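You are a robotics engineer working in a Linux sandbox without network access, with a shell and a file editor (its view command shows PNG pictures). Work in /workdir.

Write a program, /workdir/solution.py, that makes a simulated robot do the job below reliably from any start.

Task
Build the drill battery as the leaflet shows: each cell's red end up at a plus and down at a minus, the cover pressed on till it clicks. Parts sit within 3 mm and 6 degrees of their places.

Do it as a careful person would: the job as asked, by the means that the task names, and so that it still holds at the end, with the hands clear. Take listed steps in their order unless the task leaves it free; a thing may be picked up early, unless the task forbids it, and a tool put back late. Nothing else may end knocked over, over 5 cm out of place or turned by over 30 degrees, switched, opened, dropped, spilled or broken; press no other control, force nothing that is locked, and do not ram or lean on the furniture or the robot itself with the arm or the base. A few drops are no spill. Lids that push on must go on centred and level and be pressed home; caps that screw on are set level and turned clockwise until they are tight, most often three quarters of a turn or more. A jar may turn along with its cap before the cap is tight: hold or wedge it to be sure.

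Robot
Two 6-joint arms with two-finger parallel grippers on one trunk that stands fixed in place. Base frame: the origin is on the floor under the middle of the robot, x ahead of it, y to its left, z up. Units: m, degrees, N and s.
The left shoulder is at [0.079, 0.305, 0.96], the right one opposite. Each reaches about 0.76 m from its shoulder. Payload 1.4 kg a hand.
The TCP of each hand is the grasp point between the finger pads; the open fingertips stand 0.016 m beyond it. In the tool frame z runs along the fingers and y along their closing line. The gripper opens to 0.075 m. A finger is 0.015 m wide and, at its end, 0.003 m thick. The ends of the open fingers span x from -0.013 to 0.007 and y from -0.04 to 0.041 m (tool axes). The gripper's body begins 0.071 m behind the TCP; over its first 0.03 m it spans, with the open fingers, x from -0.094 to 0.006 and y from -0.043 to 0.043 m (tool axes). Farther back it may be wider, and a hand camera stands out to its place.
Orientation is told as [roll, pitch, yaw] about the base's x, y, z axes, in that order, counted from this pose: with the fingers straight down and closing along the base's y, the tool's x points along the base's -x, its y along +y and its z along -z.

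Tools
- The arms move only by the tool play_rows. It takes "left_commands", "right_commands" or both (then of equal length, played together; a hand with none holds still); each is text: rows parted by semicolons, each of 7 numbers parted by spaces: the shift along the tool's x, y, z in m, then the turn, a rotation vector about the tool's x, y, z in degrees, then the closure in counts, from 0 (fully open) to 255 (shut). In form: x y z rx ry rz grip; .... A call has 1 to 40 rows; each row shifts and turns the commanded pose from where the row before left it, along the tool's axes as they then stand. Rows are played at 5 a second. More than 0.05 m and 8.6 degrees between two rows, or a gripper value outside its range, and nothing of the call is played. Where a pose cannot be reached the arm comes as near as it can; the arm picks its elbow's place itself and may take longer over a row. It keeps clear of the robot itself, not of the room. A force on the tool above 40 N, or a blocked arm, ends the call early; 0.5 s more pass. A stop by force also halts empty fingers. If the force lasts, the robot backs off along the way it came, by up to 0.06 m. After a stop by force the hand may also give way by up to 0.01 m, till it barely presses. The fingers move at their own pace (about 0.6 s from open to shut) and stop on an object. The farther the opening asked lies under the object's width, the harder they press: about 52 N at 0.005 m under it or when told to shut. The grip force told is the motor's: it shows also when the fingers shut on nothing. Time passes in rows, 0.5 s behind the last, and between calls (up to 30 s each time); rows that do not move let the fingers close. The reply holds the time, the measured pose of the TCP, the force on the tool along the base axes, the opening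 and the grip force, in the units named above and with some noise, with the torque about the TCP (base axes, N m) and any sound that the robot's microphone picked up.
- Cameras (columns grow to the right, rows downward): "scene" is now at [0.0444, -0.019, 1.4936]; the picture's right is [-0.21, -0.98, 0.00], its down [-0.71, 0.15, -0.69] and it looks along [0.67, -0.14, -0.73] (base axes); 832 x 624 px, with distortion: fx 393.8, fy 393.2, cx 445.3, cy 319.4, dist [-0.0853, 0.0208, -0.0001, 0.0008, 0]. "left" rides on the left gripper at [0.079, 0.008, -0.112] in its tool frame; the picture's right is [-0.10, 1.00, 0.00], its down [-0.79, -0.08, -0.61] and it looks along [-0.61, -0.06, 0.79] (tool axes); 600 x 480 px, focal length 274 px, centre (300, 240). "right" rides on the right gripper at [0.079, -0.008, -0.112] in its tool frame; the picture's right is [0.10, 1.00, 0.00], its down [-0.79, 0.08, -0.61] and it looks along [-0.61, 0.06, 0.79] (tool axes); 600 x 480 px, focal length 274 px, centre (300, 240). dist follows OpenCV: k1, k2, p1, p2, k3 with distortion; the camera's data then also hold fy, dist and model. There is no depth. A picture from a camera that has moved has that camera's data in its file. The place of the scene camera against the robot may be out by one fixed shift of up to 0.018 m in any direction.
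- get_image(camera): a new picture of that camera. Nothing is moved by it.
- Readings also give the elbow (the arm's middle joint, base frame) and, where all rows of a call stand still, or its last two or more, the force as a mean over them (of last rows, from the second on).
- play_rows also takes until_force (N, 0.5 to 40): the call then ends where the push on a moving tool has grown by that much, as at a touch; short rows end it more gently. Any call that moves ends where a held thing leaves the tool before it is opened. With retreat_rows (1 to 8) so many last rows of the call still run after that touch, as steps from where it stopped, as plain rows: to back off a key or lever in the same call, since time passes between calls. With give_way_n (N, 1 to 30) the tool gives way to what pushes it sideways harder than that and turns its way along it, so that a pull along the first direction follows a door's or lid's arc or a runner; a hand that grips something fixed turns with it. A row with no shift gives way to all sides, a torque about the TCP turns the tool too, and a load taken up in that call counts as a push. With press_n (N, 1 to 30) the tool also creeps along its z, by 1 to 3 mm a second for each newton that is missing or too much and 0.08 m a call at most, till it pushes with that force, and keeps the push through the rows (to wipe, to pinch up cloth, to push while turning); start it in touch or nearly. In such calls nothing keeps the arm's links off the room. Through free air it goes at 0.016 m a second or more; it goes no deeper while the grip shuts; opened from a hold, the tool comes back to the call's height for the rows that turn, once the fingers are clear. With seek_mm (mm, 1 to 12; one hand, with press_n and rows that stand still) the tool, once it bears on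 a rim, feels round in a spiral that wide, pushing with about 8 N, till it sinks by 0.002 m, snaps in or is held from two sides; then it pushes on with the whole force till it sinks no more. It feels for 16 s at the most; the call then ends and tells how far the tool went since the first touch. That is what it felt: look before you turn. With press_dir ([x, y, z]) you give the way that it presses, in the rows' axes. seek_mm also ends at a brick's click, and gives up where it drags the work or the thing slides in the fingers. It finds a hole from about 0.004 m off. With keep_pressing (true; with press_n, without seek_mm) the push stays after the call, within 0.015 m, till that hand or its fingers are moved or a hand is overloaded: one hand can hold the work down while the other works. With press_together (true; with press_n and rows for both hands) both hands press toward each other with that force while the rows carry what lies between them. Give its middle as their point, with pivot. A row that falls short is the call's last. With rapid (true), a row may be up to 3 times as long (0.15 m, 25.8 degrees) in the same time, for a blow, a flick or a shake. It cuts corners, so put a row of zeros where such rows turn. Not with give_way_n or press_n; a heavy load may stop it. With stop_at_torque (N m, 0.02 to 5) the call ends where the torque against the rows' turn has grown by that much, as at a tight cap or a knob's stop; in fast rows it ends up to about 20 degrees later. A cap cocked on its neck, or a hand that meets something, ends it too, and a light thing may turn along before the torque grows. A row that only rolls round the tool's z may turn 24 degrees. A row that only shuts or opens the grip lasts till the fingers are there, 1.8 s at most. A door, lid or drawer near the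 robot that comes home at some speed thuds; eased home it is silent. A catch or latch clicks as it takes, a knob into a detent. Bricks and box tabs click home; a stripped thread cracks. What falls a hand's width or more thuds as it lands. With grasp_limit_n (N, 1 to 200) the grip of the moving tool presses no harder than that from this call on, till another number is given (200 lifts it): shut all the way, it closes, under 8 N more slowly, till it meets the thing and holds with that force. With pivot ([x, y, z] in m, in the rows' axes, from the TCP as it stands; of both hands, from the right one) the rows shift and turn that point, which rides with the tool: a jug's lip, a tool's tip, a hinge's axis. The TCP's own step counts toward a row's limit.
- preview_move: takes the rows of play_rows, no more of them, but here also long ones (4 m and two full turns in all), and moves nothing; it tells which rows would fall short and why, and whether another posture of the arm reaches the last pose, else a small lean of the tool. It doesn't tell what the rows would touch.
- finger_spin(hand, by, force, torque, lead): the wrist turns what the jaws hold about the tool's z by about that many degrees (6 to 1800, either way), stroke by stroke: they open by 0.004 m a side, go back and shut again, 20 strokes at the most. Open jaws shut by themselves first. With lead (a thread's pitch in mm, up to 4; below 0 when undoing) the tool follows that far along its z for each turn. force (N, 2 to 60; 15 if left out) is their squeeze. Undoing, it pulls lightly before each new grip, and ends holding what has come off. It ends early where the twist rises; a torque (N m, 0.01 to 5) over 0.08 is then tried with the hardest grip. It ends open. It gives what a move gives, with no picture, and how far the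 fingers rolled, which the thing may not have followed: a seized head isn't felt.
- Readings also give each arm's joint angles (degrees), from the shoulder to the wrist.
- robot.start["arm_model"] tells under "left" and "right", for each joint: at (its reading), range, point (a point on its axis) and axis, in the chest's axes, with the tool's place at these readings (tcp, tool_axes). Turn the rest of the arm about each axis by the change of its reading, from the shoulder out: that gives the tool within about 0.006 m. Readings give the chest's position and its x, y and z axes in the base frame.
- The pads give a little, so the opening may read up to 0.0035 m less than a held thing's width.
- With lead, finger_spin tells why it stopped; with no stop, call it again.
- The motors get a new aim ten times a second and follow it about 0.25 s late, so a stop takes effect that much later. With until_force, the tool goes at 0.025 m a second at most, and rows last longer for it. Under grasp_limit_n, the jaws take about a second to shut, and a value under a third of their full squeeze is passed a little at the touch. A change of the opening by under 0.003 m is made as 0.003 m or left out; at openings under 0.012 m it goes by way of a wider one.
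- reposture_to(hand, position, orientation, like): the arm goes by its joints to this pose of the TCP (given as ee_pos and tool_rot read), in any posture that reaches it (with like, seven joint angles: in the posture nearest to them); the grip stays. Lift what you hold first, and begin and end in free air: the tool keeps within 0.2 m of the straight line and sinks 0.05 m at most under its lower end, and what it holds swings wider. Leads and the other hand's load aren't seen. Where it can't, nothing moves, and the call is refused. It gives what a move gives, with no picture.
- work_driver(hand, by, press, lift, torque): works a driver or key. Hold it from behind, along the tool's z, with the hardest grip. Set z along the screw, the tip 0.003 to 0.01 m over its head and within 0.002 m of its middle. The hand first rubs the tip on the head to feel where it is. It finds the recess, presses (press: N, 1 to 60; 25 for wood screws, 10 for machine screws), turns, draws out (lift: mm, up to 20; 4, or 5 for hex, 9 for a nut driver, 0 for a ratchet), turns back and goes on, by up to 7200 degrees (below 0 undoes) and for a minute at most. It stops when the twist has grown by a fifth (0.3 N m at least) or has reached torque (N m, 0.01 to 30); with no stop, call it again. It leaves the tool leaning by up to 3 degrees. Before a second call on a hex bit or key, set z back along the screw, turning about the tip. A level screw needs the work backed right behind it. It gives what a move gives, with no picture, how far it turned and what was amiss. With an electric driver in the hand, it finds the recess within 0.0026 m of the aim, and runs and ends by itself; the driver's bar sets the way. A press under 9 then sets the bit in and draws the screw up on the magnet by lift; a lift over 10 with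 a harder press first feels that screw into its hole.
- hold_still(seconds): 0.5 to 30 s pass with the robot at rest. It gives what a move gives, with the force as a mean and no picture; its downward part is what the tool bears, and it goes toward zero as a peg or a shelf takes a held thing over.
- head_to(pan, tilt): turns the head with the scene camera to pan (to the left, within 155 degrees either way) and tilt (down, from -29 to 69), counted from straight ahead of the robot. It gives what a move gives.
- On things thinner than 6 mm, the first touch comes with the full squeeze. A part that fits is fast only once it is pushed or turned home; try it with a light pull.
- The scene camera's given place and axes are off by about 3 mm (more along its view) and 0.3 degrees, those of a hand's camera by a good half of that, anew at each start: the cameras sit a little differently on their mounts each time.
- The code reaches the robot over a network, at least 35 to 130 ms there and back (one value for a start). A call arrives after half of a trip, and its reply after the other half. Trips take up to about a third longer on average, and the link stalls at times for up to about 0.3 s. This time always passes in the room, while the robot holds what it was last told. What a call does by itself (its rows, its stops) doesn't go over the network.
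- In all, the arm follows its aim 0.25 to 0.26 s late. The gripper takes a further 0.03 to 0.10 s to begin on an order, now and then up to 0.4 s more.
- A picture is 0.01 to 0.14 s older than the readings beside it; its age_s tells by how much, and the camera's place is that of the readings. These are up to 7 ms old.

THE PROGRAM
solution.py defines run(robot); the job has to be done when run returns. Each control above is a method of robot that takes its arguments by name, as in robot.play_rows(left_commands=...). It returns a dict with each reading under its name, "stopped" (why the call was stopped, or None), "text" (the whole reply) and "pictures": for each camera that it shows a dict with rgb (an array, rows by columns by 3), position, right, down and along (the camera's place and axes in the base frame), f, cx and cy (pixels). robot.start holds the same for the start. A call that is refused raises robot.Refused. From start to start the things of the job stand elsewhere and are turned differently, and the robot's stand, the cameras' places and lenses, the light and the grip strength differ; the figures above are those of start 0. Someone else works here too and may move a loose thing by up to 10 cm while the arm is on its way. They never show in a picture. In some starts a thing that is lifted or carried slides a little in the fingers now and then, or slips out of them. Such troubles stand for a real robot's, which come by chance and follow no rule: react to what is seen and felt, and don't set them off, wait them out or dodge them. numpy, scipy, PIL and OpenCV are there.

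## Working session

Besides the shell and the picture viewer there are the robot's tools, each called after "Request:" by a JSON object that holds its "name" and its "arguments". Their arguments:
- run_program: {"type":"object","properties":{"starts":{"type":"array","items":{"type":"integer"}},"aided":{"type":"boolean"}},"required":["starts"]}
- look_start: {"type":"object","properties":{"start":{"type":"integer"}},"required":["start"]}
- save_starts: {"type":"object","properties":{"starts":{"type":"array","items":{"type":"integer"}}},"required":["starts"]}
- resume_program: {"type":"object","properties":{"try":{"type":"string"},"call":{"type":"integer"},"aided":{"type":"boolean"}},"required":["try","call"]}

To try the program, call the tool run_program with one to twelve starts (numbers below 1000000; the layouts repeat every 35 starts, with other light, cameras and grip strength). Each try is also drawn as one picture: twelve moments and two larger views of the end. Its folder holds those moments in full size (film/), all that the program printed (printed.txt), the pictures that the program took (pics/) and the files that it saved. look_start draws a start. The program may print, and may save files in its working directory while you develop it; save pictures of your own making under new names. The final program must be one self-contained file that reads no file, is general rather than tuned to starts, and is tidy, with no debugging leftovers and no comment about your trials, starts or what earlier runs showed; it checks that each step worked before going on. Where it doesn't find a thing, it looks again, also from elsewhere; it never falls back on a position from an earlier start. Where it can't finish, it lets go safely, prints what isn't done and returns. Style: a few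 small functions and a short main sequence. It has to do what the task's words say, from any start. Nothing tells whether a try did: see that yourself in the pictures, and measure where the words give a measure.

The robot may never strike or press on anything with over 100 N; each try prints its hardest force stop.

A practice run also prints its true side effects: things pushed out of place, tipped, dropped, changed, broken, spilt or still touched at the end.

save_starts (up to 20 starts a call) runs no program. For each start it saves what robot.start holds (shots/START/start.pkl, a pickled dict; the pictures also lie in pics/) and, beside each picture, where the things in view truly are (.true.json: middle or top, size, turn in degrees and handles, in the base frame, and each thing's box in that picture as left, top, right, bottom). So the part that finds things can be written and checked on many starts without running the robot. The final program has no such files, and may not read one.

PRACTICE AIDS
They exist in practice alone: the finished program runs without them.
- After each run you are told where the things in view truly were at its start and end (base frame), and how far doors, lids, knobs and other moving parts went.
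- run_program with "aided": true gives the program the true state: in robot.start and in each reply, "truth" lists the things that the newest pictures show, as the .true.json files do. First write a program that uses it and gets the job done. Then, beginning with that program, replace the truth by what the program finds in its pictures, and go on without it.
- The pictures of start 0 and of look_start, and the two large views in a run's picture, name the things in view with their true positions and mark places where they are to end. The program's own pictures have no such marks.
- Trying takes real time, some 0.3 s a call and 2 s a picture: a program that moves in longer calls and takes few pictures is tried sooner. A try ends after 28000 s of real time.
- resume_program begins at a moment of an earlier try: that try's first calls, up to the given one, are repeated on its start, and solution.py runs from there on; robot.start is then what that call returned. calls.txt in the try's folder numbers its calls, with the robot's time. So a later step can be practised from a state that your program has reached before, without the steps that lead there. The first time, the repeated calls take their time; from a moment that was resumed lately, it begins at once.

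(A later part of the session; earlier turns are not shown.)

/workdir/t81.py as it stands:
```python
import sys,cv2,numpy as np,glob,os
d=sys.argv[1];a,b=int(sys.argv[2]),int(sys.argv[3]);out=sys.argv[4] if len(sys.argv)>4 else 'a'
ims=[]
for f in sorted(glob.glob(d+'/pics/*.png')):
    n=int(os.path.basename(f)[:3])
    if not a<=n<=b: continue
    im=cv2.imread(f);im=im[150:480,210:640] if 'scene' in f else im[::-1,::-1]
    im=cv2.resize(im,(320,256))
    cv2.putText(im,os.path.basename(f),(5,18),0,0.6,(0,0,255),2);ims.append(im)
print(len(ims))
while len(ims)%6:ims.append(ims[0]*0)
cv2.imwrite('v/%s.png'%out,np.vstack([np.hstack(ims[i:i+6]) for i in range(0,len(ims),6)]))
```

```bash
cd /workdir && sed -n 980,1505p solution.py
```

```text
    That way is straight, or stands the part on one of the stands first; a fallen cell may be laid there before that.
    """
    def legs(start, goals, lookout=ABOVE):
        return plan_transfers(arms, thing.kind, start, goals, lookout, solids)

    plans = legs(thing.pose, [goal], lookout) if upright(thing.pose) else [NO_PLAN]
    if plans[0].cost < 3.3 or not len(stands):
        return plans[0]
    onward = costs([legs(stand, [goal], lookout)[0] for stand in stands])
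    plans += legs(thing.pose, stands)
    rest = np.r_[0.5 * plans[0].cost, onward]
    if thing.kind in CELLS and not upright(thing.pose):
        stand = stands[onward.argmin()]
        beds = np.vstack(stands[::len(stands) // 5 + 1, None] @ turn("z", SPINS[::2]) @ LYING)
        plans += legs(thing.pose, beds)
        rest = np.r_[rest, onward.min() + 0.5 * costs(legs(stand, beds))]
    return plans[np.argmin(0.5 * costs(plans) + rest)]


# ---------------------------------------------------------------- the job

# How a part goes in: from where the case is looked at (away from the camera, above the seat), the edges to be passed
# (height above the seat, play), how much each of the six ways to miss counts, and how much nearer than it is it seems.
Fitting = namedtuple("Fitting", "lookouts edges weights nearer")
CELL_FITTING = Fitting([(0, 0.07)], [(0.043, 2.0), (0.0258, 0.8)], (1000, 1000, 250, 25, 25, 2), 0.0016)
FITTINGS = {
    BOARD.name: Fitting([(0.02, 0.05)], [(0.009, 0.8)], (1000, 1000, 250, 20, 40, 68), 0),
    COVER.name: Fitting([(0.035, 0.095), (0, 0.085)], [(0.0394, 0.9), (0.0264, 1.5), (0.008, 0.8)],
                        (800, 800, 250, 30, 40, 55), 0),
}
HOVER, PASSED, SINK = 0.005, 0.006, 0.01
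GRASP_WEIGHTS = np.diag([500, 700, 500, 25, 25, 25])
HEAD_POSES = [(0, 56), (-15, 52), (15, 52), (0, 64)]
OVER_CASE = box((-85, 85), (-38, 38), (0, 100))

BOARD_SEAT, COVER_SEAT = shift(z=FLOOR + CELL_LENGTH), shift(z=LEDGE)
STEPS = [(PLUS_CELL if plus else MINUS_CELL, shift(x / 1000, y / 1000, FLOOR)) for x, y, plus in ROWS[0] + ROWS[1]]
STEPS += [(BOARD, BOARD_SEAT), (COVER, COVER_SEAT)]


def way_in(kind, seat):
    """The lowest pose to which the hand takes a part, and the lookout from which it comes down to it."""
    ((away, above), *_), edges, *_ = FITTINGS.get(kind.name, CELL_FITTING)
    lowest = edges[-1][0] - SINK
    return seat @ shift(z=lowest), (away, above - lowest)


class Job:
    def __init__(self, robot):
        self.robot = robot
        self.arms = [Arm(robot, side) for side in ("left", "right")]
        self.case, self.board, self.cover = Thing(CASE), Thing(BOARD), Thing(COVER)
        self.things, self.viewpoints, self.head_poses = [], [], cycle(HEAD_POSES)

    def solids(self, *left_out):
        return sum((thing.hull(thing.pose) for thing in self.things if thing not in left_out), [PLATFORM])

    def loose(self, *kinds):
        return [thing for thing in self.things if thing.kind in kinds]

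    def busy(self):
        return [arm for arm in self.arms if arm.load]

    def missing(self, things):
        """The kinds of the parts that are neither among the things, nor in a hand, nor fitted."""
        kinds = [thing.kind for thing in things + [arm.load for arm in self.busy()]]
        kinds += [kind for kind, _ in self.case.parts]
        cells = list(CELLS) * (10 - sum(kind in CELLS for kind in kinds))
        return cells + [kind for kind in (CASE, BOARD, COVER) if kind not in kinds]

    # ------------------------------------------------------------ moving

    def route(self, arm, goal):
        """A swing to joint angles that clears everything, and the least gap on it.

        It arches as high as it takes; if that is not enough, it turns aside late or early.
        """
        count = int(np.abs((goal - arm.q) * [1.5, 1.5, 1.5, 1, 1, 1]).max() / 5) + 3
        share, routes = (1 - np.cos(np.linspace(0, np.pi, count + 1)[1:, None])) / 2, []
        for aside, arch in product((share, share ** 3, 1 - (1 - share) ** 3), (0, 3, 6, 10, 15, 22, 30)):
            path = arm.q + np.where([1, 0, 0, 0, 1, 1], aside, share) * (goal - arm.q)
            path = (path - arch * np.sin(np.pi * share) ** 0.6 * [0, 1, 0, -0.7, 0, 0]).clip(LOWEST - 2, HIGHEST + 2)
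            gaps = clearance(arm.tool(np.vstack([arm.q, path])), arm.next_width(), self.solids(), arm.cargo())
            routes.append((path, gaps[1:].min()))
            if gaps.min() > min(0.02, gaps[0] - 0.002, gaps[-1] - 0.002):
                break
        return max(routes, key=lambda route: route[1])

    def park(self, arms):
        for arm in arms:
            if not arm.parked():
                arm.follow(self.route(arm, PARKED)[0])

    def go(self, arm, goal):
        """Swings an arm to a pose, with the other one out of its way."""
        self.park([other for other in self.arms if other is not arm])
        if arm.parked():
            arm.anchor()
        path, gap = self.route(arm, arm.joints(goal))
        if gap < -0.002 or norm((arm.tool(path[-1]) - goal)[:3, 3]) > 0.02:
            arm.shunned.append(path[-1])
            raise Setback("the %s arm has no clear way" % arm.side)
        arm.follow(path)

    # ------------------------------------------------------------ looking

    def survey(self):
        """Charts the bench with the head, from one side after another till no part is missing."""
        self.park(self.arms)
        taken = [kind for kind, _ in self.case.parts] + [arm.load.kind for arm in self.busy()]
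        parts, charts = [part for part in (self.case, self.board, self.cover) if part.kind not in taken], []
        for pan, tilt in islice(self.head_poses, len(HEAD_POSES)):
            self.robot.head_to(pan=pan, tilt=tilt)
            view = View(self.robot.get_image(camera="scene")["pictures"]["scene"])
            for arm in self.arms:
                view = view.without(arm.tool(), arm.cargo())
            charts.append(chart(view, parts))
            if not self.missing(charts[-1]):
                break
        self.things = min(charts, key=lambda things: len(self.missing(things)))
        if self.case.pose is None:
            raise Setback("the case is not found")
        if self.case in parts and self.case not in self.things:
            self.things.append(self.case)

    def sight(self, arm, view, thing, span=24):
        """Finds a thing that is not held in the hand's picture, renews its pose, and learns from it.

        It is looked for within span pixels; with no span, a larger part is taken to be where it just was.
        """
        round_, prior = thing.kind in CELLS, inv(view.pose) @ thing.pose
        clear = view.without(arm.tool(), fingers(arm.width) + [PALM] + arm.cargo())
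        if round_:
            fit = find_cell(clear, thing, span, placed(self.case.shape(), inv(view.pose) @ self.case.pose))
        else:
            fit = find_part(clear, thing, span) if span else track_part(clear, thing)
        if fit.score < (0.3 if span else 0.2):
            raise Setback("the %s is not where it was" % thing.kind.name)
        standing = upright(thing.pose) and (upright(inv(prior) @ fit.pose) or not round_)
        if apart(view.pose @ fit.pose, thing.pose) > 0.035 and len(arm.sightings) > 1:
            thing.charted = None
        elif standing and thing.pose[2, 3] < BENCH + 0.015:
            known, across = (thing.pose, 1) if thing.charted is None else (thing.charted, 0.005)
            spread = [across, across] + ([0.004, 0.05, 0.05, 9] if round_ else [0.001, 0.015, 0.015, 8 * across])
            height = BENCH + (0.003 if thing is self.case else 0.002 * round_)
            arm.sightings.append((arm.q, fit.pose, level(known, height), spread))
            arm.calibrate()
            view.pose = arm.tool() @ arm.eye()
        thing.pose = view.pose @ fit.pose
        if round_:
            thing.pose = plumbed(steadied(view, thing.pose) if standing else thing.pose)

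    def in_hand(self, arm, view, give=0.0004):
        """Finds the held thing in the hand's picture; returns its pose in the camera's frame."""
        thing, prior = arm.load, inv(arm.eye()) @ arm.held
        others = [] if thing is self.case else placed(self.case.shape(), inv(view.pose) @ self.case.pose)
        if thing.kind in CELLS:
            fit = find_held_cell(view, thing, prior, give, others)
        else:
            view = view.without(arm.tool(), fingers(arm.width) + [PALM])
            rough = match(view, thing.shape(), [prior], 20, 3)[0]
            fit = refine(view, thing.shape(), rough.pose, prior, (0.02, 0.02, 0.02, 0.1, 0.1, 0.1), others)
        if fit.score < 0.15:
            raise Setback("the %s is not seen in the hand" % thing.kind.name)
        arm.held = arm.eye() @ fit.pose
        return fit.pose

    def take_aim(self, arm, span=0):
        """Finds the held part and the case in one picture."""
        view = arm.look()
        found = self.in_hand(arm, view)
        if arm.load.kind in CELLS:
            arm.centrings.append(found @ [0, 0, 0.038, 1])
        self.sight(arm, view, self.case, span)
        arm.held = arm.eye() @ found

    def look_over(self, thing, arms):
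        """Takes a picture of a thing from above and from a new side, if one of the arms gets there.

        Returns a list that holds that arm and its view.
        """
        attitudes = turn("z", SPINS)[:, None] @ turn("y", -TILTS) @ DOWN
        tools = shift(*thing.pose[:2, 3], BENCH + 0.03) @ attitudes @ shift(z=-0.105)
        lenses = (tools @ shift(*LENS))[..., :3, 3]
        worn = sum(1.5 * np.exp(-(norm(lenses - lens, axis=-1) / 0.07) ** 2) for lens in self.viewpoints)
        cost = np.array([stance_cost(arm, tools, (0, 0.02), WIDEST, self.solids()) + (TILTS / 35) ** 2 + worn
                         for arm in arms])
        if not np.isfinite(cost).any():
            return []
        n, spin, tilt = np.unravel_index(cost.argmin(), cost.shape)
        arms[n].set_opening(WIDEST)
        self.go(arms[n], tools[spin, tilt])
        self.viewpoints.append(lenses[spin, tilt])
        return [(arms[n], arms[n].look())]

    def get_bearings(self):
        """Learns afresh how far the arms' readings are off, from a look with each hand at the case and one more part.

        That holds only if the head finds the parts still where it had charted them.
        """
        parts = self.loose(CASE, BOARD, COVER)
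        charted = [part.pose if part.charted is None else part.charted for part in parts]
        for arm in self.arms:
            arm.errors, arm.sightings, self.viewpoints = np.zeros(12), [], []
            nearest = sorted(self.loose(BOARD, COVER), key=lambda part: apart(part.pose, arm.tool(PARKED)))
            for thing in nearest[:1] + [self.case]:
                for _, view in self.look_over(thing, [arm]):
                    self.sight(arm, view, thing, span=60)
        self.viewpoints = []
        self.survey()
        if any(apart(part.pose, before) > 0.015 for part, before in zip(parts, charted)):
            raise Setback("a part has been moved")

    def inspect(self, arm, view, kind, seat):
        """Enters a part as fitted if the picture shows it in its seat, rather than absent, too high or upside down."""
        before = self.case.shape()
        self.case.parts.append((kind, seat))
        with suppress(Setback):
            self.sight(arm, view, self.case, 18)
        clear, case = view.without(arm.tool(), fingers(arm.width) + [PALM]), inv(view.pose) @ self.case.pose
        points = carry(seat, corners([rod(0, 0, (30, 43), 22)] if kind in CELLS else kind.hull))
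        shapes = [before + placed(kind.shape, seat @ T) for T in (shift(), shift(z=0.012), FLIP)] + [before]
        scores = [likeness(clear, shape, case, points) for shape in shapes]
        seated = scores[0] > max(max(scores[1:]) - 0.05, 0.6)
        if not seated:
            self.case.parts.pop()
        return seated

    def admit(self, arm, view, guess):
        """Enters a guessed thing as loose, if the picture shows it and it is not yet known."""
        with suppress(Setback):
            self.sight(arm, view, guess, span=18 if guess.kind in CELLS else 30)
            known = [thing.pose for thing in self.loose(*CELLS)] + [self.case.pose @ T for _, T in self.case.parts]
            gaps = [norm((T @ CENTRE)[:3, 3] - guess.middle()) for T in known]
            if guess.kind in self.missing(self.things) and min(gaps, default=1) > 0.018:
                self.things.append(guess)

    def search(self, kind, seat):
        """Looks with a hand for a part that the head has missed: at its seat, and on and round the larger parts."""
        for part in [self.case] + self.loose(COVER, BOARD) * (kind in CELLS):
            if self.busy() or kind not in self.missing(self.things):
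                return
            for arm, view in self.look_over(part, self.arms):
                with suppress(Setback):
                    self.sight(arm, view, part, span=40)
                if part is self.case and kind is not COVER and self.inspect(arm, view, kind, seat):
                    return
                if kind not in CELLS:
                    guess = self.board if kind is BOARD else self.cover
                    guess.pose = self.case.pose @ seat
                    return self.admit(arm, view, guess)
                bare = view.without(self.case.pose, [carry(T, corners(PLUS_CELL.hull)) for _, T in self.case.parts])
                places = [shift(*view.on_level(uv, BENCH + 0.04)) @ inv(CENTRE) for uv in green_blots(bare, 40)]
                for place in sorted(places, key=lambda place: apart(place, part.pose)):
                    if apart(place, part.pose) < 0.14:
                        self.admit(arm, view, Thing(kind, place))

    # ------------------------------------------------------------ handling

    def approach(self, thing, plan):
        """Brings the open hand down towards a thing, looking twice; tells whether it lies as the plan assumed."""
        def as_planned():
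            return lean_of(inv(plan.start) @ thing.pose) < 12 and apart(plan.start, thing.pose) < 0.02

        arm = plan.arm
        if thing.kind in CELLS:
            thing.pose = plan.start
        arm.set_opening(plan.grip.opening)
        self.go(arm, backed(thing.pose @ plan.grasp, *ABOVE))
        self.sight(arm, arm.look(), thing, span=40)
        if as_planned():
            arm.glide(backed(thing.pose @ plan.grasp, 0, 0.028))
            try:
                self.sight(arm, arm.look(), thing)
            except Setback:
                if upright(plan.start):  # from close by, a fallen cell may be hidden or seen end on
                    raise
        return as_planned()

    def take(self, thing, plan):
        """Grips a thing that the hand has approached, and lifts it."""
        arm, goal = plan.arm, thing.pose @ plan.grasp
        arm.glide(goal, 0.008)
        short = (arm.tool() - goal)[2, 3]
        if short > 0.009:
            arm.shunned.append(arm.joints(goal))
            raise Setback("the fingers do not get down to the %s" % thing.kind.name)
        if short < 0.005:
            arm.settle(goal, np.eye(4), GRASP_WEIGHTS, 1.5)
        held = inv(arm.tool()) @ thing.pose
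        arm.grip(0)
        thing.charted = None
        if abs(arm.width - plan.grip.width) > 0.004:
            arm.grip(plan.grip.opening)
            raise Setback("the fingers missed the %s" % thing.kind.name)
        arm.load, arm.held = thing, held
        self.things.remove(thing)
        arm.rise(LIFT)
        self.in_hand(arm, arm.look(), give=0.01)

    def best_goal(self, arm, goals, lookout):
        """The goal, however a cell is spun, that the arm reaches best with its load; or None."""
        goals = spun(arm.load.kind, goals)
        cost = stance_cost(arm, goals @ inv(arm.held), lookout, arm.width + 0.01, self.solids(), slack=2)
        return goals[cost.argmin()] if np.isfinite(cost).any() else None

    def release(self, arm):
        arm.load.pose, arm.load = arm.tool() @ arm.held, None
        arm.grip(arm.width + 0.011)
        arm.rise(0.04)

    def set_down(self, arm, goal):
        self.go(arm, shift(z=LIFT) @ goal @ inv(arm.held))
        with suppress(Setback):
            self.in_hand(arm, arm.look())
        arm.glide(shift(z=0.012) @ goal @ inv(arm.held))
        arm.settle(shift(z=0.012) @ goal, arm.held, 0.7 * GRASP_WEIGHTS, 1.5)
        arm.glide(shift(z=-0.007) @ goal @ inv(arm.held), 0.004, free=False)
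        self.things.append(arm.load)
        self.release(arm)

    def line_up(self, arm, crossing, weights, play):
        """Brings the held part to where a dip will carry it through the crossing, a pose in the case's frame."""
        arc, up = arm.arc()[0], np.eye(6)[2]
        hover = crossing @ untwist(HOVER * arc)
        weights = np.diag(weights) @ (np.eye(6) - np.outer(arc - up, up))
        if abs((self.case.pose @ hover - arm.tool() @ arm.held)[2, 3]) > 0.004:
            arm.glide(self.case.pose @ hover @ inv(arm.held), 0.008, free=False)
        for look in range(3):
            self.take_aim(arm)
            if not arm.settle(self.case.pose @ hover, arm.held, weights, play * (1 + 0.3 * look)):
                break
        if norm(weights @ twist(inv(self.case.pose @ hover) @ arm.tool() @ arm.held)) > play + 2.5:
            raise Setback("the %s cannot be lined up" % arm.load.kind.name)

    def lower(self, arm, seat):
        """Lowers the held part past one edge after another; where it catches, feels for the way in."""
        def place(away, above):
            return seat @ shift(z=above) @ backed(inv(arm.held), away, 0) @ arm.held

        def where():
            return inv(self.case.pose @ seat) @ arm.tool() @ arm.held

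        def past(edge):
            return where()[2, 3] < max(edge - PASSED, edge / 2)

        lookouts, edges, weights, nearer = FITTINGS.get(arm.load.kind.name, CELL_FITTING)
        for lookout, span in zip(lookouts, (24, 0)):
            self.go(arm, self.case.pose @ place(*lookout) @ inv(arm.held))
            self.take_aim(arm, span)
        for edge, play in edges:
            if not past(edge):
                self.line_up(arm, place(-nearer, edge), weights, play)
                arm.dip(where()[2, 3] - edge + 0.002)
                arm.rise(edge - SINK - where()[2, 3], 0.004)
            if not past(edge) and norm(where()[:2, 3]) < 0.005:
                arm.feel()
            if not past(edge) or norm(where()[:2, 3]) > 0.012:
                raise Setback("the %s does not go in" % arm.load.kind.name)

    def press_home(self, arm):
        """Bears down on the held cover, harder each time and then also towards either end, till it clicks."""
        for force, along in [(16, 0), (24, 0), *product((31, 34), (0, 0.02, -0.02))]:
            with suppress(Setback):
                arm.push(carry(arm.held, [(along, 0, 0.02)])[0], force)
            if "snap" in arm.heard or "click" in arm.heard:
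                return
        raise Setback("the cover does not click")

    def stands(self, thing):
        """Poses in which a part would stand firmly and clear of the others: on the mat, a long one also before it."""
        mat, solids = self.loose(MAT)[0].pose, self.solids(thing)
        if thing.kind in CELLS:
            spots, room = mat @ poses_at(np.arange(-2, 3) * 0.028, np.arange(-4, 5) * 0.027, [0]), 0.024
        elif thing is self.case:
            spots, room = mat @ poses_at((-0.04, -0.018, 0.005), np.arange(-2, 3) * 0.03, SPINS), 0.003
            spots = spots[self.on_mat(spots)]
        else:
            spots, room = mat @ poses_at((-0.13, -0.08, 0), np.arange(-3, 4) * 0.06, SPINS[::2]), 0.015
        points = carry(spots, lattice(thing.kind.hull[0]))
        return spots[np.min([distance(points, solid) for solid in solids], (0, 2)) > room] @ shift(z=0.003)

    def on_mat(self, poses):
        feet = carry(inv(self.loose(MAT)[0].pose) @ poses, list(product((-0.055, 0.055), (-0.015, 0.015), [0])))
        return (np.abs(feet[..., :2]) < (0.075, 0.13)).all((-1, -2))

    def put_aside(self, arm):
        """Stands a held part where the arm gets to best, or else puts it where it was taken from."""
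        goal = self.best_goal(arm, self.stands(arm.load), ABOVE)
        self.set_down(arm, arm.load.pose if goal is None else goal)

    def choose(self, kind, goal, lookout):
        """The part to fetch next, and the first leg of its way.

        A cell that has fallen on the case comes first, then one that stands the right way up, then one that lies.
        """
        def rank(thing):
            outside = distance(carry(inv(self.case.pose), [thing.middle()])[0], OVER_CASE) > 0
            return outside, round(lean_of(thing.pose) / 90)

        def cost(thing):
            return plan_transfers(self.arms, kind, thing.pose, [goal], lookout, self.solids(thing))[0].cost

        for cell in self.loose(*CELLS) * (kind in CELLS):
            cell.turn_to(kind)
            cell.pose = shift(z=max(0, BENCH + 0.011 - cell.middle()[2])) @ cell.pose
        if not self.loose(kind):
            raise Setback("no %s is found" % kind.name)
        first = min(map(rank, self.loose(kind)))
        thing = min([thing for thing in self.loose(kind) if rank(thing) == first], key=cost)
        return thing, plan_relay(self.arms, thing, goal, lookout, self.stands(thing), self.solids(thing))

    def fetch(self, kind, seat):
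        """Picks up a part of the kind in a grip that takes it to the seat, by way of the mat if need be."""
        for _ in range(8):
            goal, lookout = way_in(kind, self.case.pose @ seat)
            thing, plan = self.choose(kind, goal, lookout)
            if not plan.arm:
                for arm, view in self.look_over(thing, self.arms):
                    self.sight(arm, view, thing, span=60)
            elif self.approach(thing, plan):
                self.take(thing, plan)
                if norm((plan.goal - goal)[:3, 3]) < 0.001:
                    return plan.arm
                self.set_down(plan.arm, plan.goal)
        raise Setback("the %s cannot be fetched" % kind.name)

    # ------------------------------------------------------------ the steps

    def place_case(self):
        """Stands the case on the mat where the hands can best fit all the parts."""
        case = self.case
        for arm in self.busy():
            self.put_aside(arm)
        spots = np.vstack([[case.pose], self.stands(case)])
        moves = plan_transfers(self.arms, CASE, case.pose, spots, ABOVE, self.solids(case))
        cost = np.r_[1.5 * (not self.on_mat(case.pose)), 1 + 0.5 * costs(moves[1:])]
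        for part in self.loose(BOARD, COVER):
            goals, lookout = way_in(part.kind, spots @ (BOARD_SEAT if part is self.board else COVER_SEAT))
            solids = self.solids(part, case, *self.loose(*CELLS))
            straight = costs(plan_transfers(self.arms, part.kind, part.pose, goals, lookout, solids))
            relayed = 2.5 + 1.5 * seating_costs(self.arms, part.kind, goals, lookout, solids)
            cost += np.minimum(straight, relayed).clip(0, 20)
        places, index = np.unique(spots[:, :3, 3] + [0, 0, 0.02], axis=0, return_inverse=True)
        for cell in self.loose(*CELLS):
            plans = plan_transfers(self.arms, cell.kind, cell.pose, shift(*places.T), ABOVE, [])
            cost += 0.3 * costs(plans).clip(0, 5)[index.ravel()]
        if cost.argmin():
            plan = moves[cost.argmin()]
            if not self.approach(case, plan):
                raise Setback("the case does not stand as it was seen")
            self.take(case, plan)
            self.set_down(plan.arm, plan.goal)
            self.survey()

    def fit(self, step):
        """Fetches the part for one of the steps and seats it in the case."""
        kind, seat = STEPS[step]
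        self.search(kind, seat)
        if len(self.case.parts) > step:
            return
        arm = self.busy()[0] if self.busy() else self.fetch(kind, seat)
        goal = self.best_goal(arm, *way_in(kind, self.case.pose @ seat))
        if goal is None:
            raise Setback("the %s cannot be brought to its place in this grip" % kind.name)
        seat = seat @ turn("z", yaw_of(inv(self.case.pose @ seat) @ goal))
        arm.heard, self.case.charted = "", None
        self.lower(arm, seat)
        if kind is COVER:
            self.press_home(arm)
        self.release(arm)
        if not self.inspect(arm, arm.look(), kind, seat):
            raise Setback("the %s does not sit in its place" % kind.name)

    def recover(self, regrip):
        """Backs the hands off and charts the bench anew; with regrip, also puts down what they hold."""
        for arm in self.arms:
            if arm.load and arm.width < 0.002:
                arm.load.pose, arm.load = arm.tool() @ arm.held, None
            if not arm.parked():
                arm.shunned.append(arm.q)
                with suppress(self.robot.Refused):
                    arm.anchor()
                arm.rise(max(0, BENCH + 0.13 - arm.tool()[2, 3]))
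        self.survey()
        for arm in self.busy() * regrip:
            self.put_aside(arm)

    def attempt(self, step, *arguments):
        """Carries out a step; after each setback it recovers, and is keener to try it in another posture."""
        for count in range(10):
            for arm in self.arms:
                arm.wariness = 0.7 * max(count, 1)
            try:
                if count:
                    self.recover(regrip=count % 2 == 0)
                if count in (4, 8):
                    self.get_bearings()
                return step(*arguments)
            except (Setback, self.robot.Refused) as setback:
                trouble = setback
        raise Setback(trouble)

    def give_up(self, trouble):
        """Puts down what the hands hold, takes them away and tells what is left to do."""
        for _ in range(3):
            with suppress(Setback, self.robot.Refused):
                self.recover(regrip=True)
                self.park(self.arms)
                break
        left = Counter(kind.name for kind, _ in STEPS[len(self.case.parts):])
        print("Stopped because %s. Still to be fitted: %s." % (trouble, dict(left) or "nothing"))


def run(robot):
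    job = Job(robot)
    try:
        job.attempt(job.survey)
        job.attempt(job.get_bearings)
        job.attempt(job.place_case)
        for step in range(len(STEPS)):
            job.attempt(job.fit, step)
        job.attempt(job.park, job.arms)
    except Setback as trouble:
        job.give_up(trouble)
```

```bash
cd /workdir && ls runs/041_start402/pics | grep png | tr '\n' ' ' | sed 's/.png//g'; echo; echo; ls runs/041_start410/pics | grep png | tr '\n' ' ' | sed 's/.png//g'; echo; cat parts/z_debug.py; ls parts; cat x_res.py parts/x_res.py 2>/dev/null
```

```text
000_left 000_right 000_scene 005_scene 009_left 011_left 017_right 019_right 023_scene 028_left 030_left 035_left 038_left 049_scene 053_left 056_left 060_left 063_left 065_left 069_left 073_left 075_left 081_left 084_left 086_left 090_left 093_left 095_left 098_left 102_left 106_left 112_left 114_left 116_left 121_left 123_left 126_left 128_left 131_left 137_left 142_left 145_left 147_left 157_scene 161_left 163_left 167_left 170_left 172_left 175_left 178_left 184_left 186_left 188_left 192_left 195_left 197_left 200_left 202_left 207_left 212_right 214_right 218_right 221_right 223_right 225_right 228_right 231_right 233_right 243_right 245_right 247_right 252_right 255_right 257_right 260_right 262_right 265_right 269_right 272_right 277_right 281_left 284_left 288_left 290_left 292_left 294_left 298_left 301_left 309_left 313_right 315_right 320_right 322_right 324_right 327_right 329_right 334_right 337_right 339_right 347_scene 350_right 352_right 354_right 356_right 359_right 361_right 363_right 365_right 370_scene 373_right 375_right 377_right 380_right 382_right 384_right 386_right 388_right 393_scene 396_right 398_right 400_right 402_right 404_right 407_right 409_right 411_right 416_scene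 419_left 421_left 425_right 427_right 431_scene 434_right 436_right 438_right 440_right 442_right 444_right 446_right 449_right 454_scene 457_right 459_right 461_right 463_right 465_right 467_right 469_right 472_right 477_scene 480_right 482_right 484_right 486_right 488_right 490_right 492_right 495_right 500_scene 503_right 505_right 507_right 509_right 511_right 513_right 515_right 517_right 523_scene 526_left 528_left 532_right 534_right 537_scene 540_right 542_right 544_right 546_right 548_right 550_right 552_right 554_right 560_scene 563_right 565_right 567_right 569_right 571_right 573_right 575_right 577_right 582_scene 

000_left 000_right 000_scene 005_scene 009_left 012_left 018_right 020_right 024_scene 029_left 031_left 036_left 039_left 051_scene 055_left 058_left 062_left 065_left 067_left 071_left 073_left 079_left 081_left 084_left 088_left 091_left 093_left 095_left 098_left 101_left 106_left 109_left 111_left 115_left 118_left 120_left 123_left 126_left 132_left 134_left 137_left 141_left 143_left 146_left 149_left 152_left 158_left 163_right 165_right 169_right 171_right 174_right 177_right 181_right 184_right 190_right 192_right 194_right 199_right 201_right 203_right 206_right 210_right 213_right 218_right 220_right 223_right 227_right 229_right 231_right 235_right 238_right 242_right 247_right 252_left 254_left 258_left 260_left 263_left 266_left 269_left 274_left 279_right 281_right 285_right 287_right 290_right 293_right 299_right 304_right 307_right 309_right 317_scene 320_right 322_right 325_right 327_right 329_right 331_right 334_right 336_right 341_scene 344_right 350_scene 353_right 355_right 358_right 360_right 362_right 364_right 366_right 369_right 374_scene 377_left 379_left 383_right 386_right 389_scene 392_right 394_right 396_right 399_right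 401_right 403_right 405_right 407_right 413_scene 416_right 418_right 420_right 422_right 425_right 427_right 429_right 431_right 436_scene 439_right 441_right 443_right 445_right 448_right 450_right 452_right 454_right 459_scene 462_right 464_right 466_right 468_right 471_right 473_right 475_right 477_right 482_scene 485_left 487_left 491_right 493_right 496_scene 499_right 501_right 503_right 505_right 507_right 509_right 512_right 514_right 519_scene 522_right 527_scene 
import pickle as _pickle
_LOG=[];_TXT=[]
np.set_printoptions(precision=2,suppress=True,linewidth=200)
def mm(T):
    t=twist(T);return np.r_[t[:3]*1000,np.degrees(t[3:])].round(1)
_ROBOT=[None,0,0.]
def note(*a):
    with open('notes.txt','a') as f: print('[%d %.0f]'%(_ROBOT[1],_ROBOT[2]),*a,file=f)
def trace(kind,arm,*a):
    r=arm.reply
    if kind=='play':
        _LOG.append((kind,arm.side,arm.q.copy(),a[0].copy(),r[arm.side+'_contact_force'],r[arm.side+'_wrist_torque'],r.get(arm.side+'_mean force'),_ROBOT[1]))
        extra=[l for l in r['text'].split('\n') if not l.startswith(("clock","left_","right_","chest","head ","left joints","right joints"))]
        if extra or r['stopped']: note('TEXT',r['stopped'],extra)
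    else: _LOG.append((kind,arm.side,arm.bias.copy(),*a,_ROBOT[1]))
def _plain(x):
    if isinstance(x,Kind): return x.name
    if isinstance(x,Thing): return dict(kind=x.kind.name,pose=x.pose,parts=_plain(x.parts))
    if isinstance(x,Arm): return dict(side=x.side,q=x.q.copy(),aim=x.aim.copy(),errors=x.errors.copy(),mount=x.mount,width=x.width,bias=x.bias.copy())
    if isinstance(x,(tuple,list)): return [_plain(y) for y in x]
    return x.copy() if isinstance(x,np.ndarray) else x
def keep(*a): _LOG.append((*_plain(a),_ROBOT[1]))
class _Spy:
    def __init__(s,r): s.r=r;s.start=r.start;s.Refused=r.Refused;s.truth=r.start.get('truth')
    def __getattr__(s,n):
        def call(**k):
            _ROBOT[1]+=1
            r=getattr(s.r,n)(**k);_ROBOT[2]=r.get('clock',_ROBOT[2])
            if n=='get_image':
                s.truth=r.get('truth');p=dict(r['pictures'][k['camera']])
                _LOG.append(('pic',k['camera'],p,s.truth,_ROBOT[1]))
            return r
        return call
_run=run
def run(robot):
    _ROBOT[0]=_Spy(robot)
    try: _run(_ROBOT[0])
    finally:
        for k,l in enumerate(_LOG):
            if l[0]=='pic': l[2]['rgb']=cv2.imencode('.png',np.ascontiguousarray(l[2]['rgb']))[1]
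        _pickle.dump(_LOG,open('log.pkl','wb'))
a_geometry.py
b_shapes.py
c_vision.py
d_arm.py
e_survey.py
f_plan.py
g_job.py
z_debug.py
_N=9
def run(robot):
    pics={s:robot.get_image(camera=s)["pictures"][s] for s in ("left","right")}
    robot.start["pictures"]=pics
    job=Job(robot)
    for arm in job.arms: arm.anchor()
    job.case.parts=list(STEPS[:_N])
    _take=Job.take
    def take(self,thing,plan):
        note("plan", "grasp in cell", mm(plan.grasp), "q", plan.arm.joints(thing.pose@plan.grasp).round(), "gap %.4f"%clearance((thing.pose@plan.grasp)[None],plan.grip.opening,self.solids(thing))[0], "cell", mm(thing.pose), "tool", mm(thing.pose@plan.grasp))
        try: return _take(self,thing,plan)
        finally:
            keep("take",thing,plan.arm,plan.grasp,self.things)
            if not plan.arm.load:
                note("force",plan.arm.reply[plan.arm.side+"_contact_force"],"q",plan.arm.q.round(1),"aim",plan.arm.aim.round(1));
    Job.take=take
    job.attempt(job.survey);job.attempt(job.get_bearings)
    for k in range(0):
        try:
            if k: job.recover(False)
            job.fit(_N);break
        except Setback as s: note("SETBACK",s)
    job.attempt(job.fit,_N);job.attempt(job.park,job.arms)
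```

```bash
cd /workdir && python t81.py runs/041_start402 309 370 a && python t81.py runs/041_start410 299 374 b
```

```text
21
25
```

View /workdir/v/a.png

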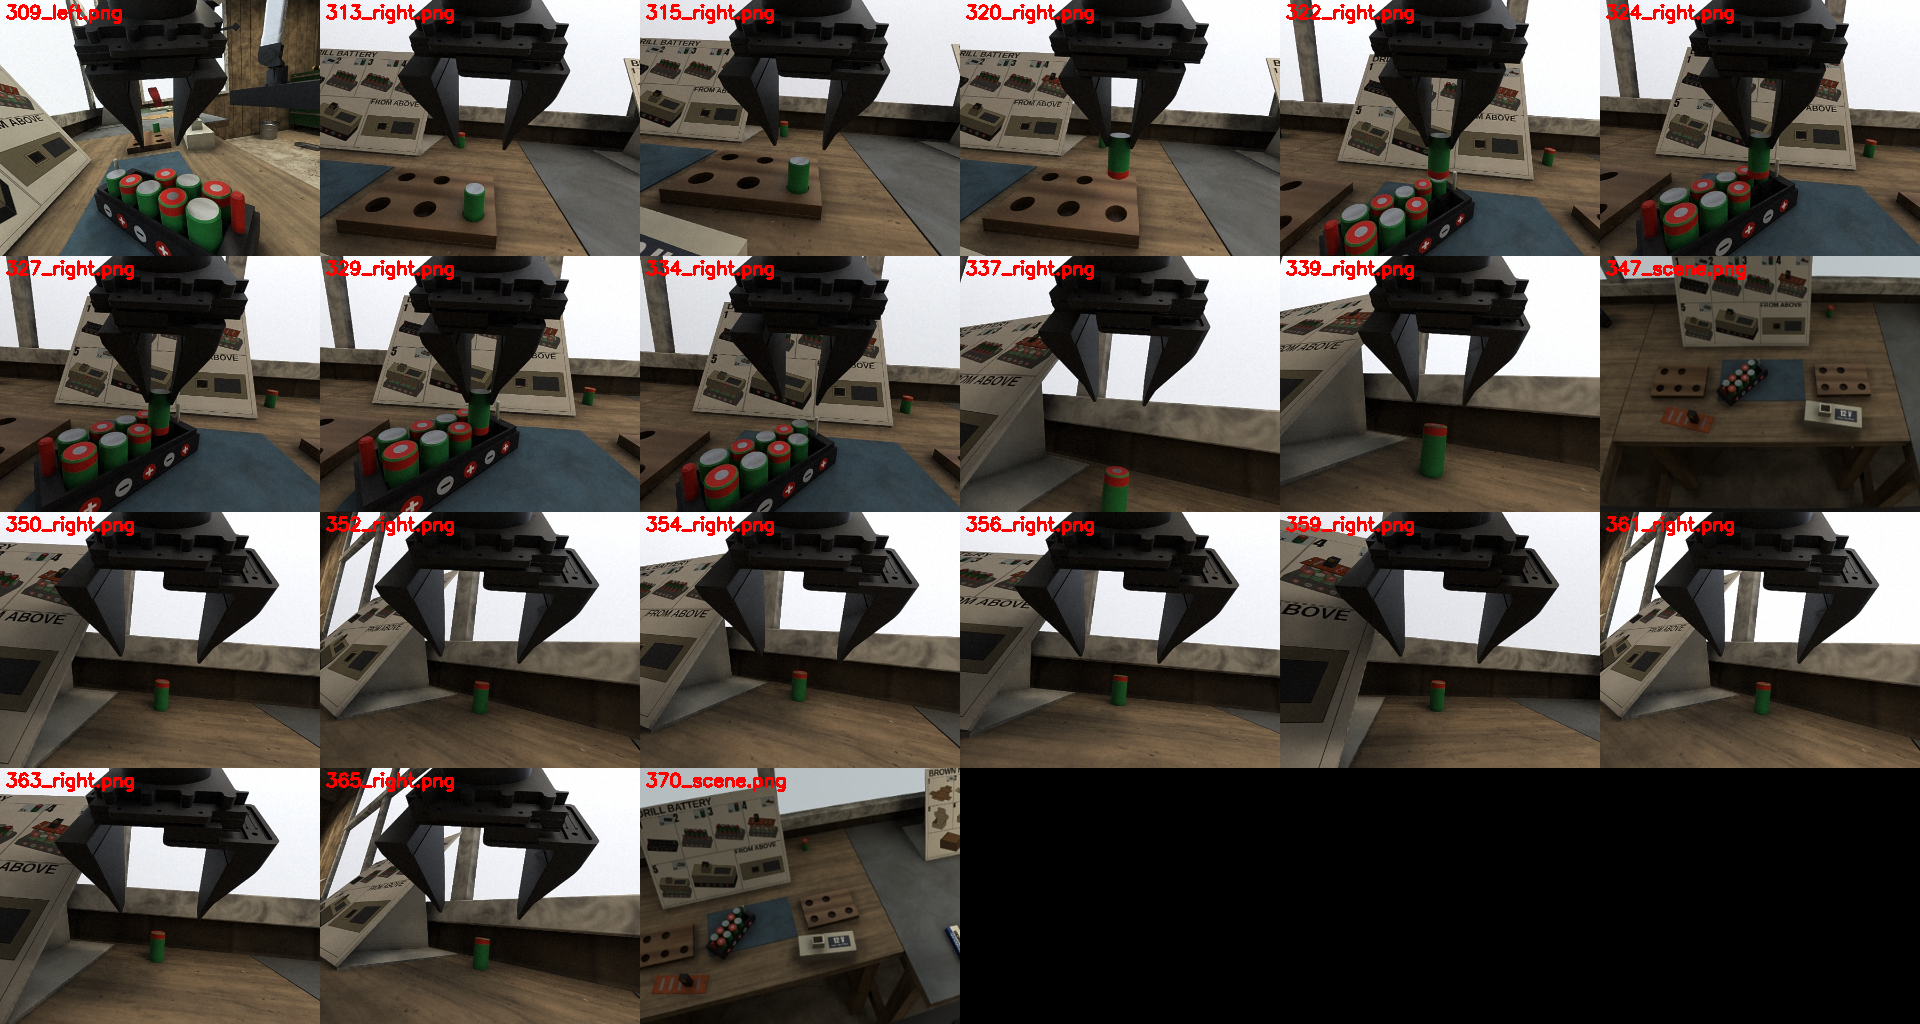

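View /workdir/v/b.png

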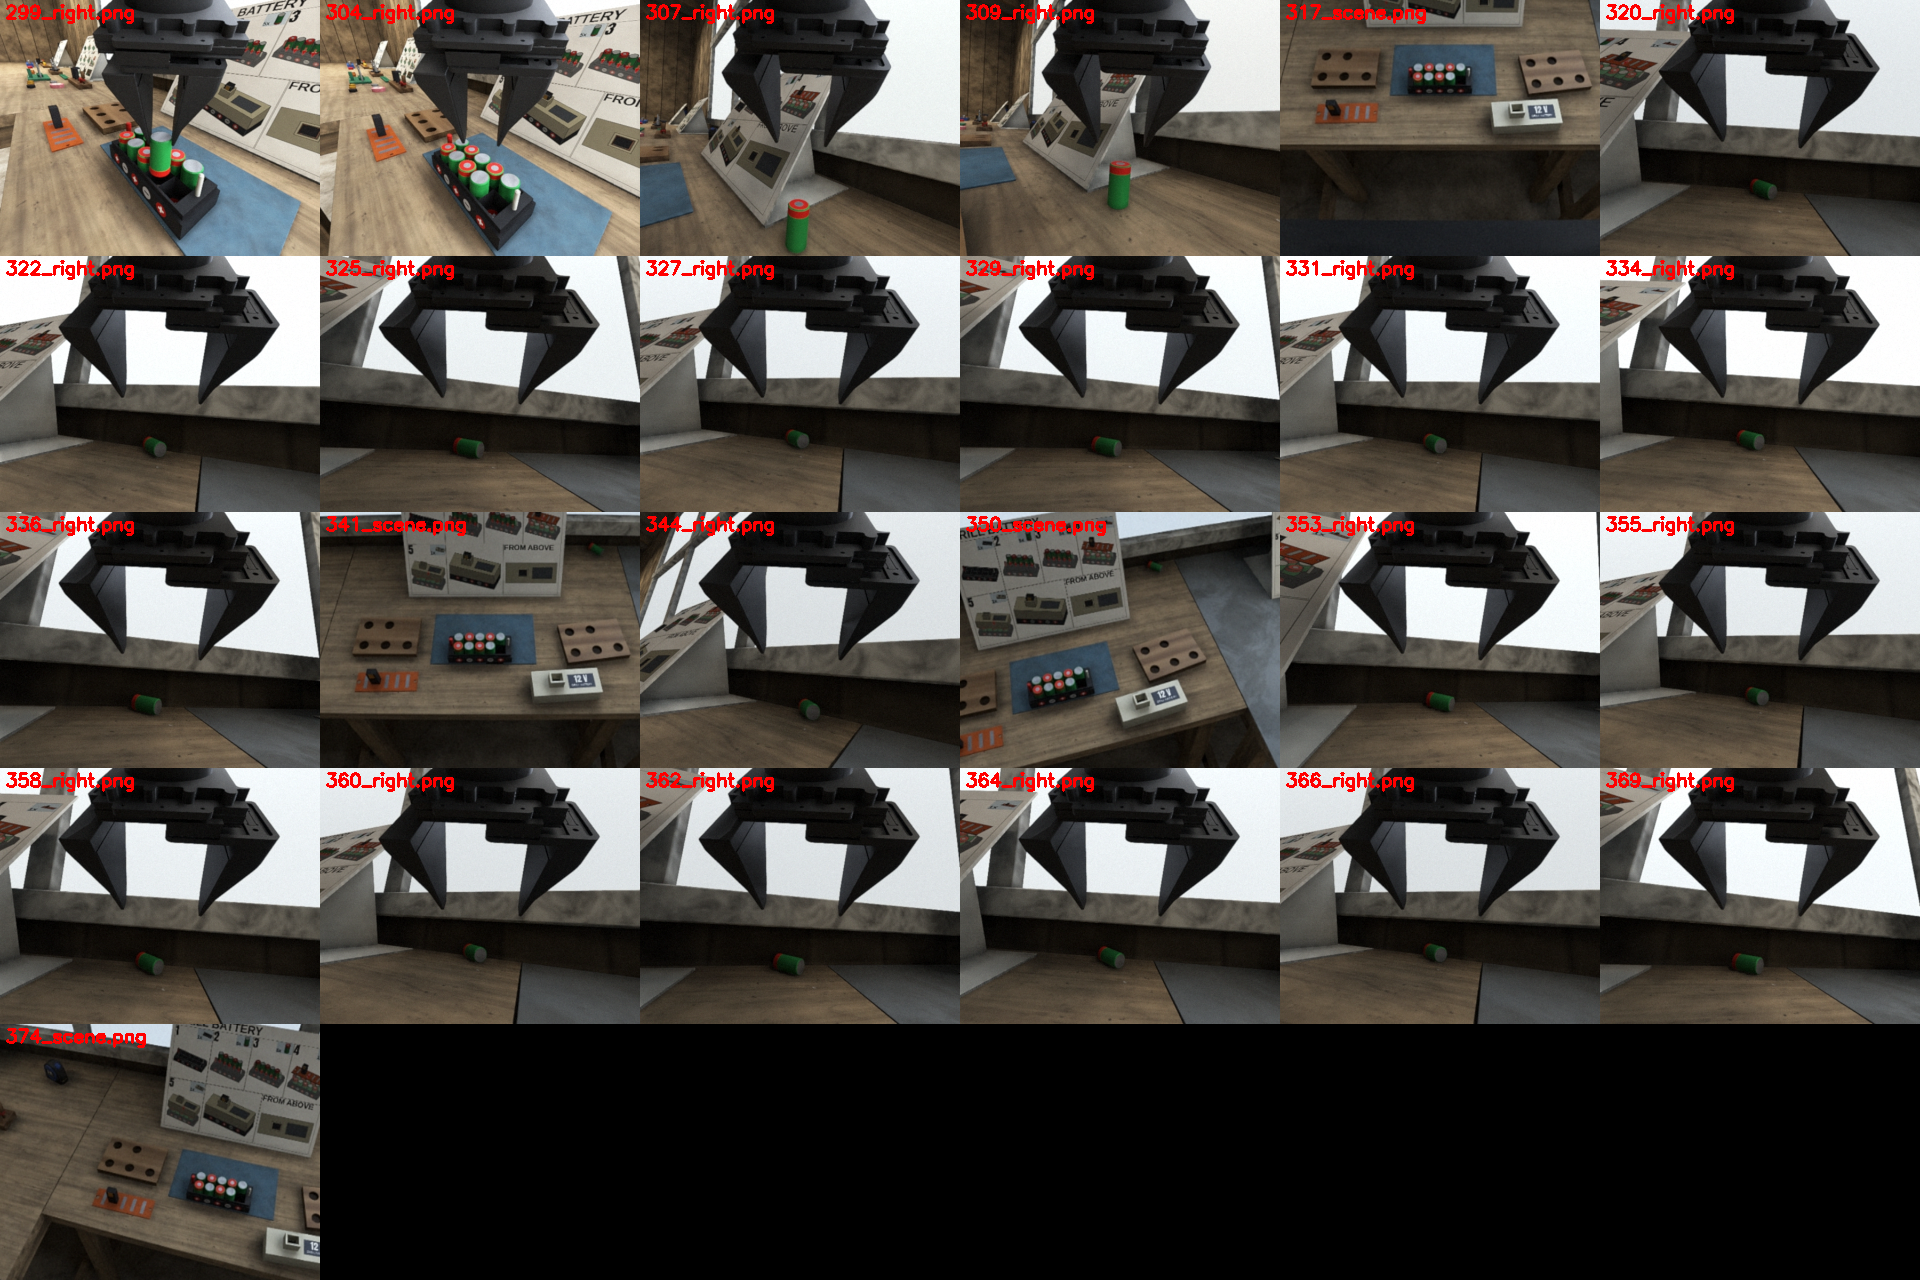

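```bash
cd /workdir && grep -n "" runs/041_start402/calls.txt | sed -n 303,322p | cut -c1-260; echo; grep -n "" runs/041_start410/calls.txt | sed -n 275,296p | cut -c1-260
```

```text
303:303 514.7 s reposture_to
304:304 517.1 s play_rows
305:305 523.4 s play_rows
306:306 524.5 s head_to
307:307 524.6 s get_image
308:308 533.2 s reposture_to
309:309 539.5 s play_rows
310:310 539.6 s get_image
311:311 544.1 s play_rows
312:312 544.2 s get_image
313:313 547.6 s play_rows
314:314 547.7 s get_image
315:315 551.8 s play_rows
316:316 551.8 s get_image
317:317 556.0 s play_rows
318:318 556.0 s get_image
319:319 560.9 s play_rows
320:320 561.0 s get_image
321:321 565.3 s play_rows
322:322 565.4 s get_image

275:275 446.9 s reposture_to
276:276 449.3 s play_rows
277:277 454.7 s play_rows
278:278 455.9 s head_to
279:279 456.0 s get_image
280:280 467.0 s reposture_to
281:281 472.6 s play_rows
282:282 472.7 s get_image
283:283 479.2 s play_rows
284:284 479.3 s get_image
285:285 486.7 s play_rows
286:286 486.7 s get_image
287:287 494.4 s play_rows
288:288 494.5 s get_image
289:289 502.2 s play_rows
290:290 502.3 s get_image
291:291 510.0 s play_rows
292:292 510.0 s get_image
293:293 516.4 s play_rows
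294:294 516.4 s get_image
295:295 522.9 s play_rows
296:296 523.0 s get_image
```

```bash
cd /workdir && cat runs/041_start410/pics/309_right.json; echo; cat runs/041_start402/pics/339_right.json; echo; ls runs/041_start410/film; python - <<'E'
import cv2,numpy as np
a=[cv2.imread('runs/041_start%s/pics/%s_right.png'%x)[::-1,::-1] for x in (('402','337'),('402','339'),('410','307'),('410','309'))]
cv2.imwrite('v/a.png',np.vstack([np.hstack(a[:2]),np.hstack(a[2:])]))
E
```

```text
{"position": [0.6036, -0.3205, 0.8272], "right": [-0.7415, 0.6578, -0.1317], "down": [-0.0727, 0.1164, 0.9906], "along": [0.6669, 0.7441, -0.0386], "f": 274.1, "cx": 300.0, "cy": 240.0, "age_s": 0.091}
{"position": [0.6409, -0.2478, 0.7999], "right": [-0.3116, 0.9474, -0.0729], "down": [-0.1781, 0.0171, 0.9839], "along": [0.9334, 0.3196, 0.1634], "f": 274.1, "cx": 300.0, "cy": 240.0, "age_s": 0.028}
00_0s.png
01_47s.png
02_102s.png
03_148s.png
04_236s.png
05_374s.png
06_562s.png
07_681s.png
08_768s.png
09_889s.png
10_1050s.png
11_1154s.png
```

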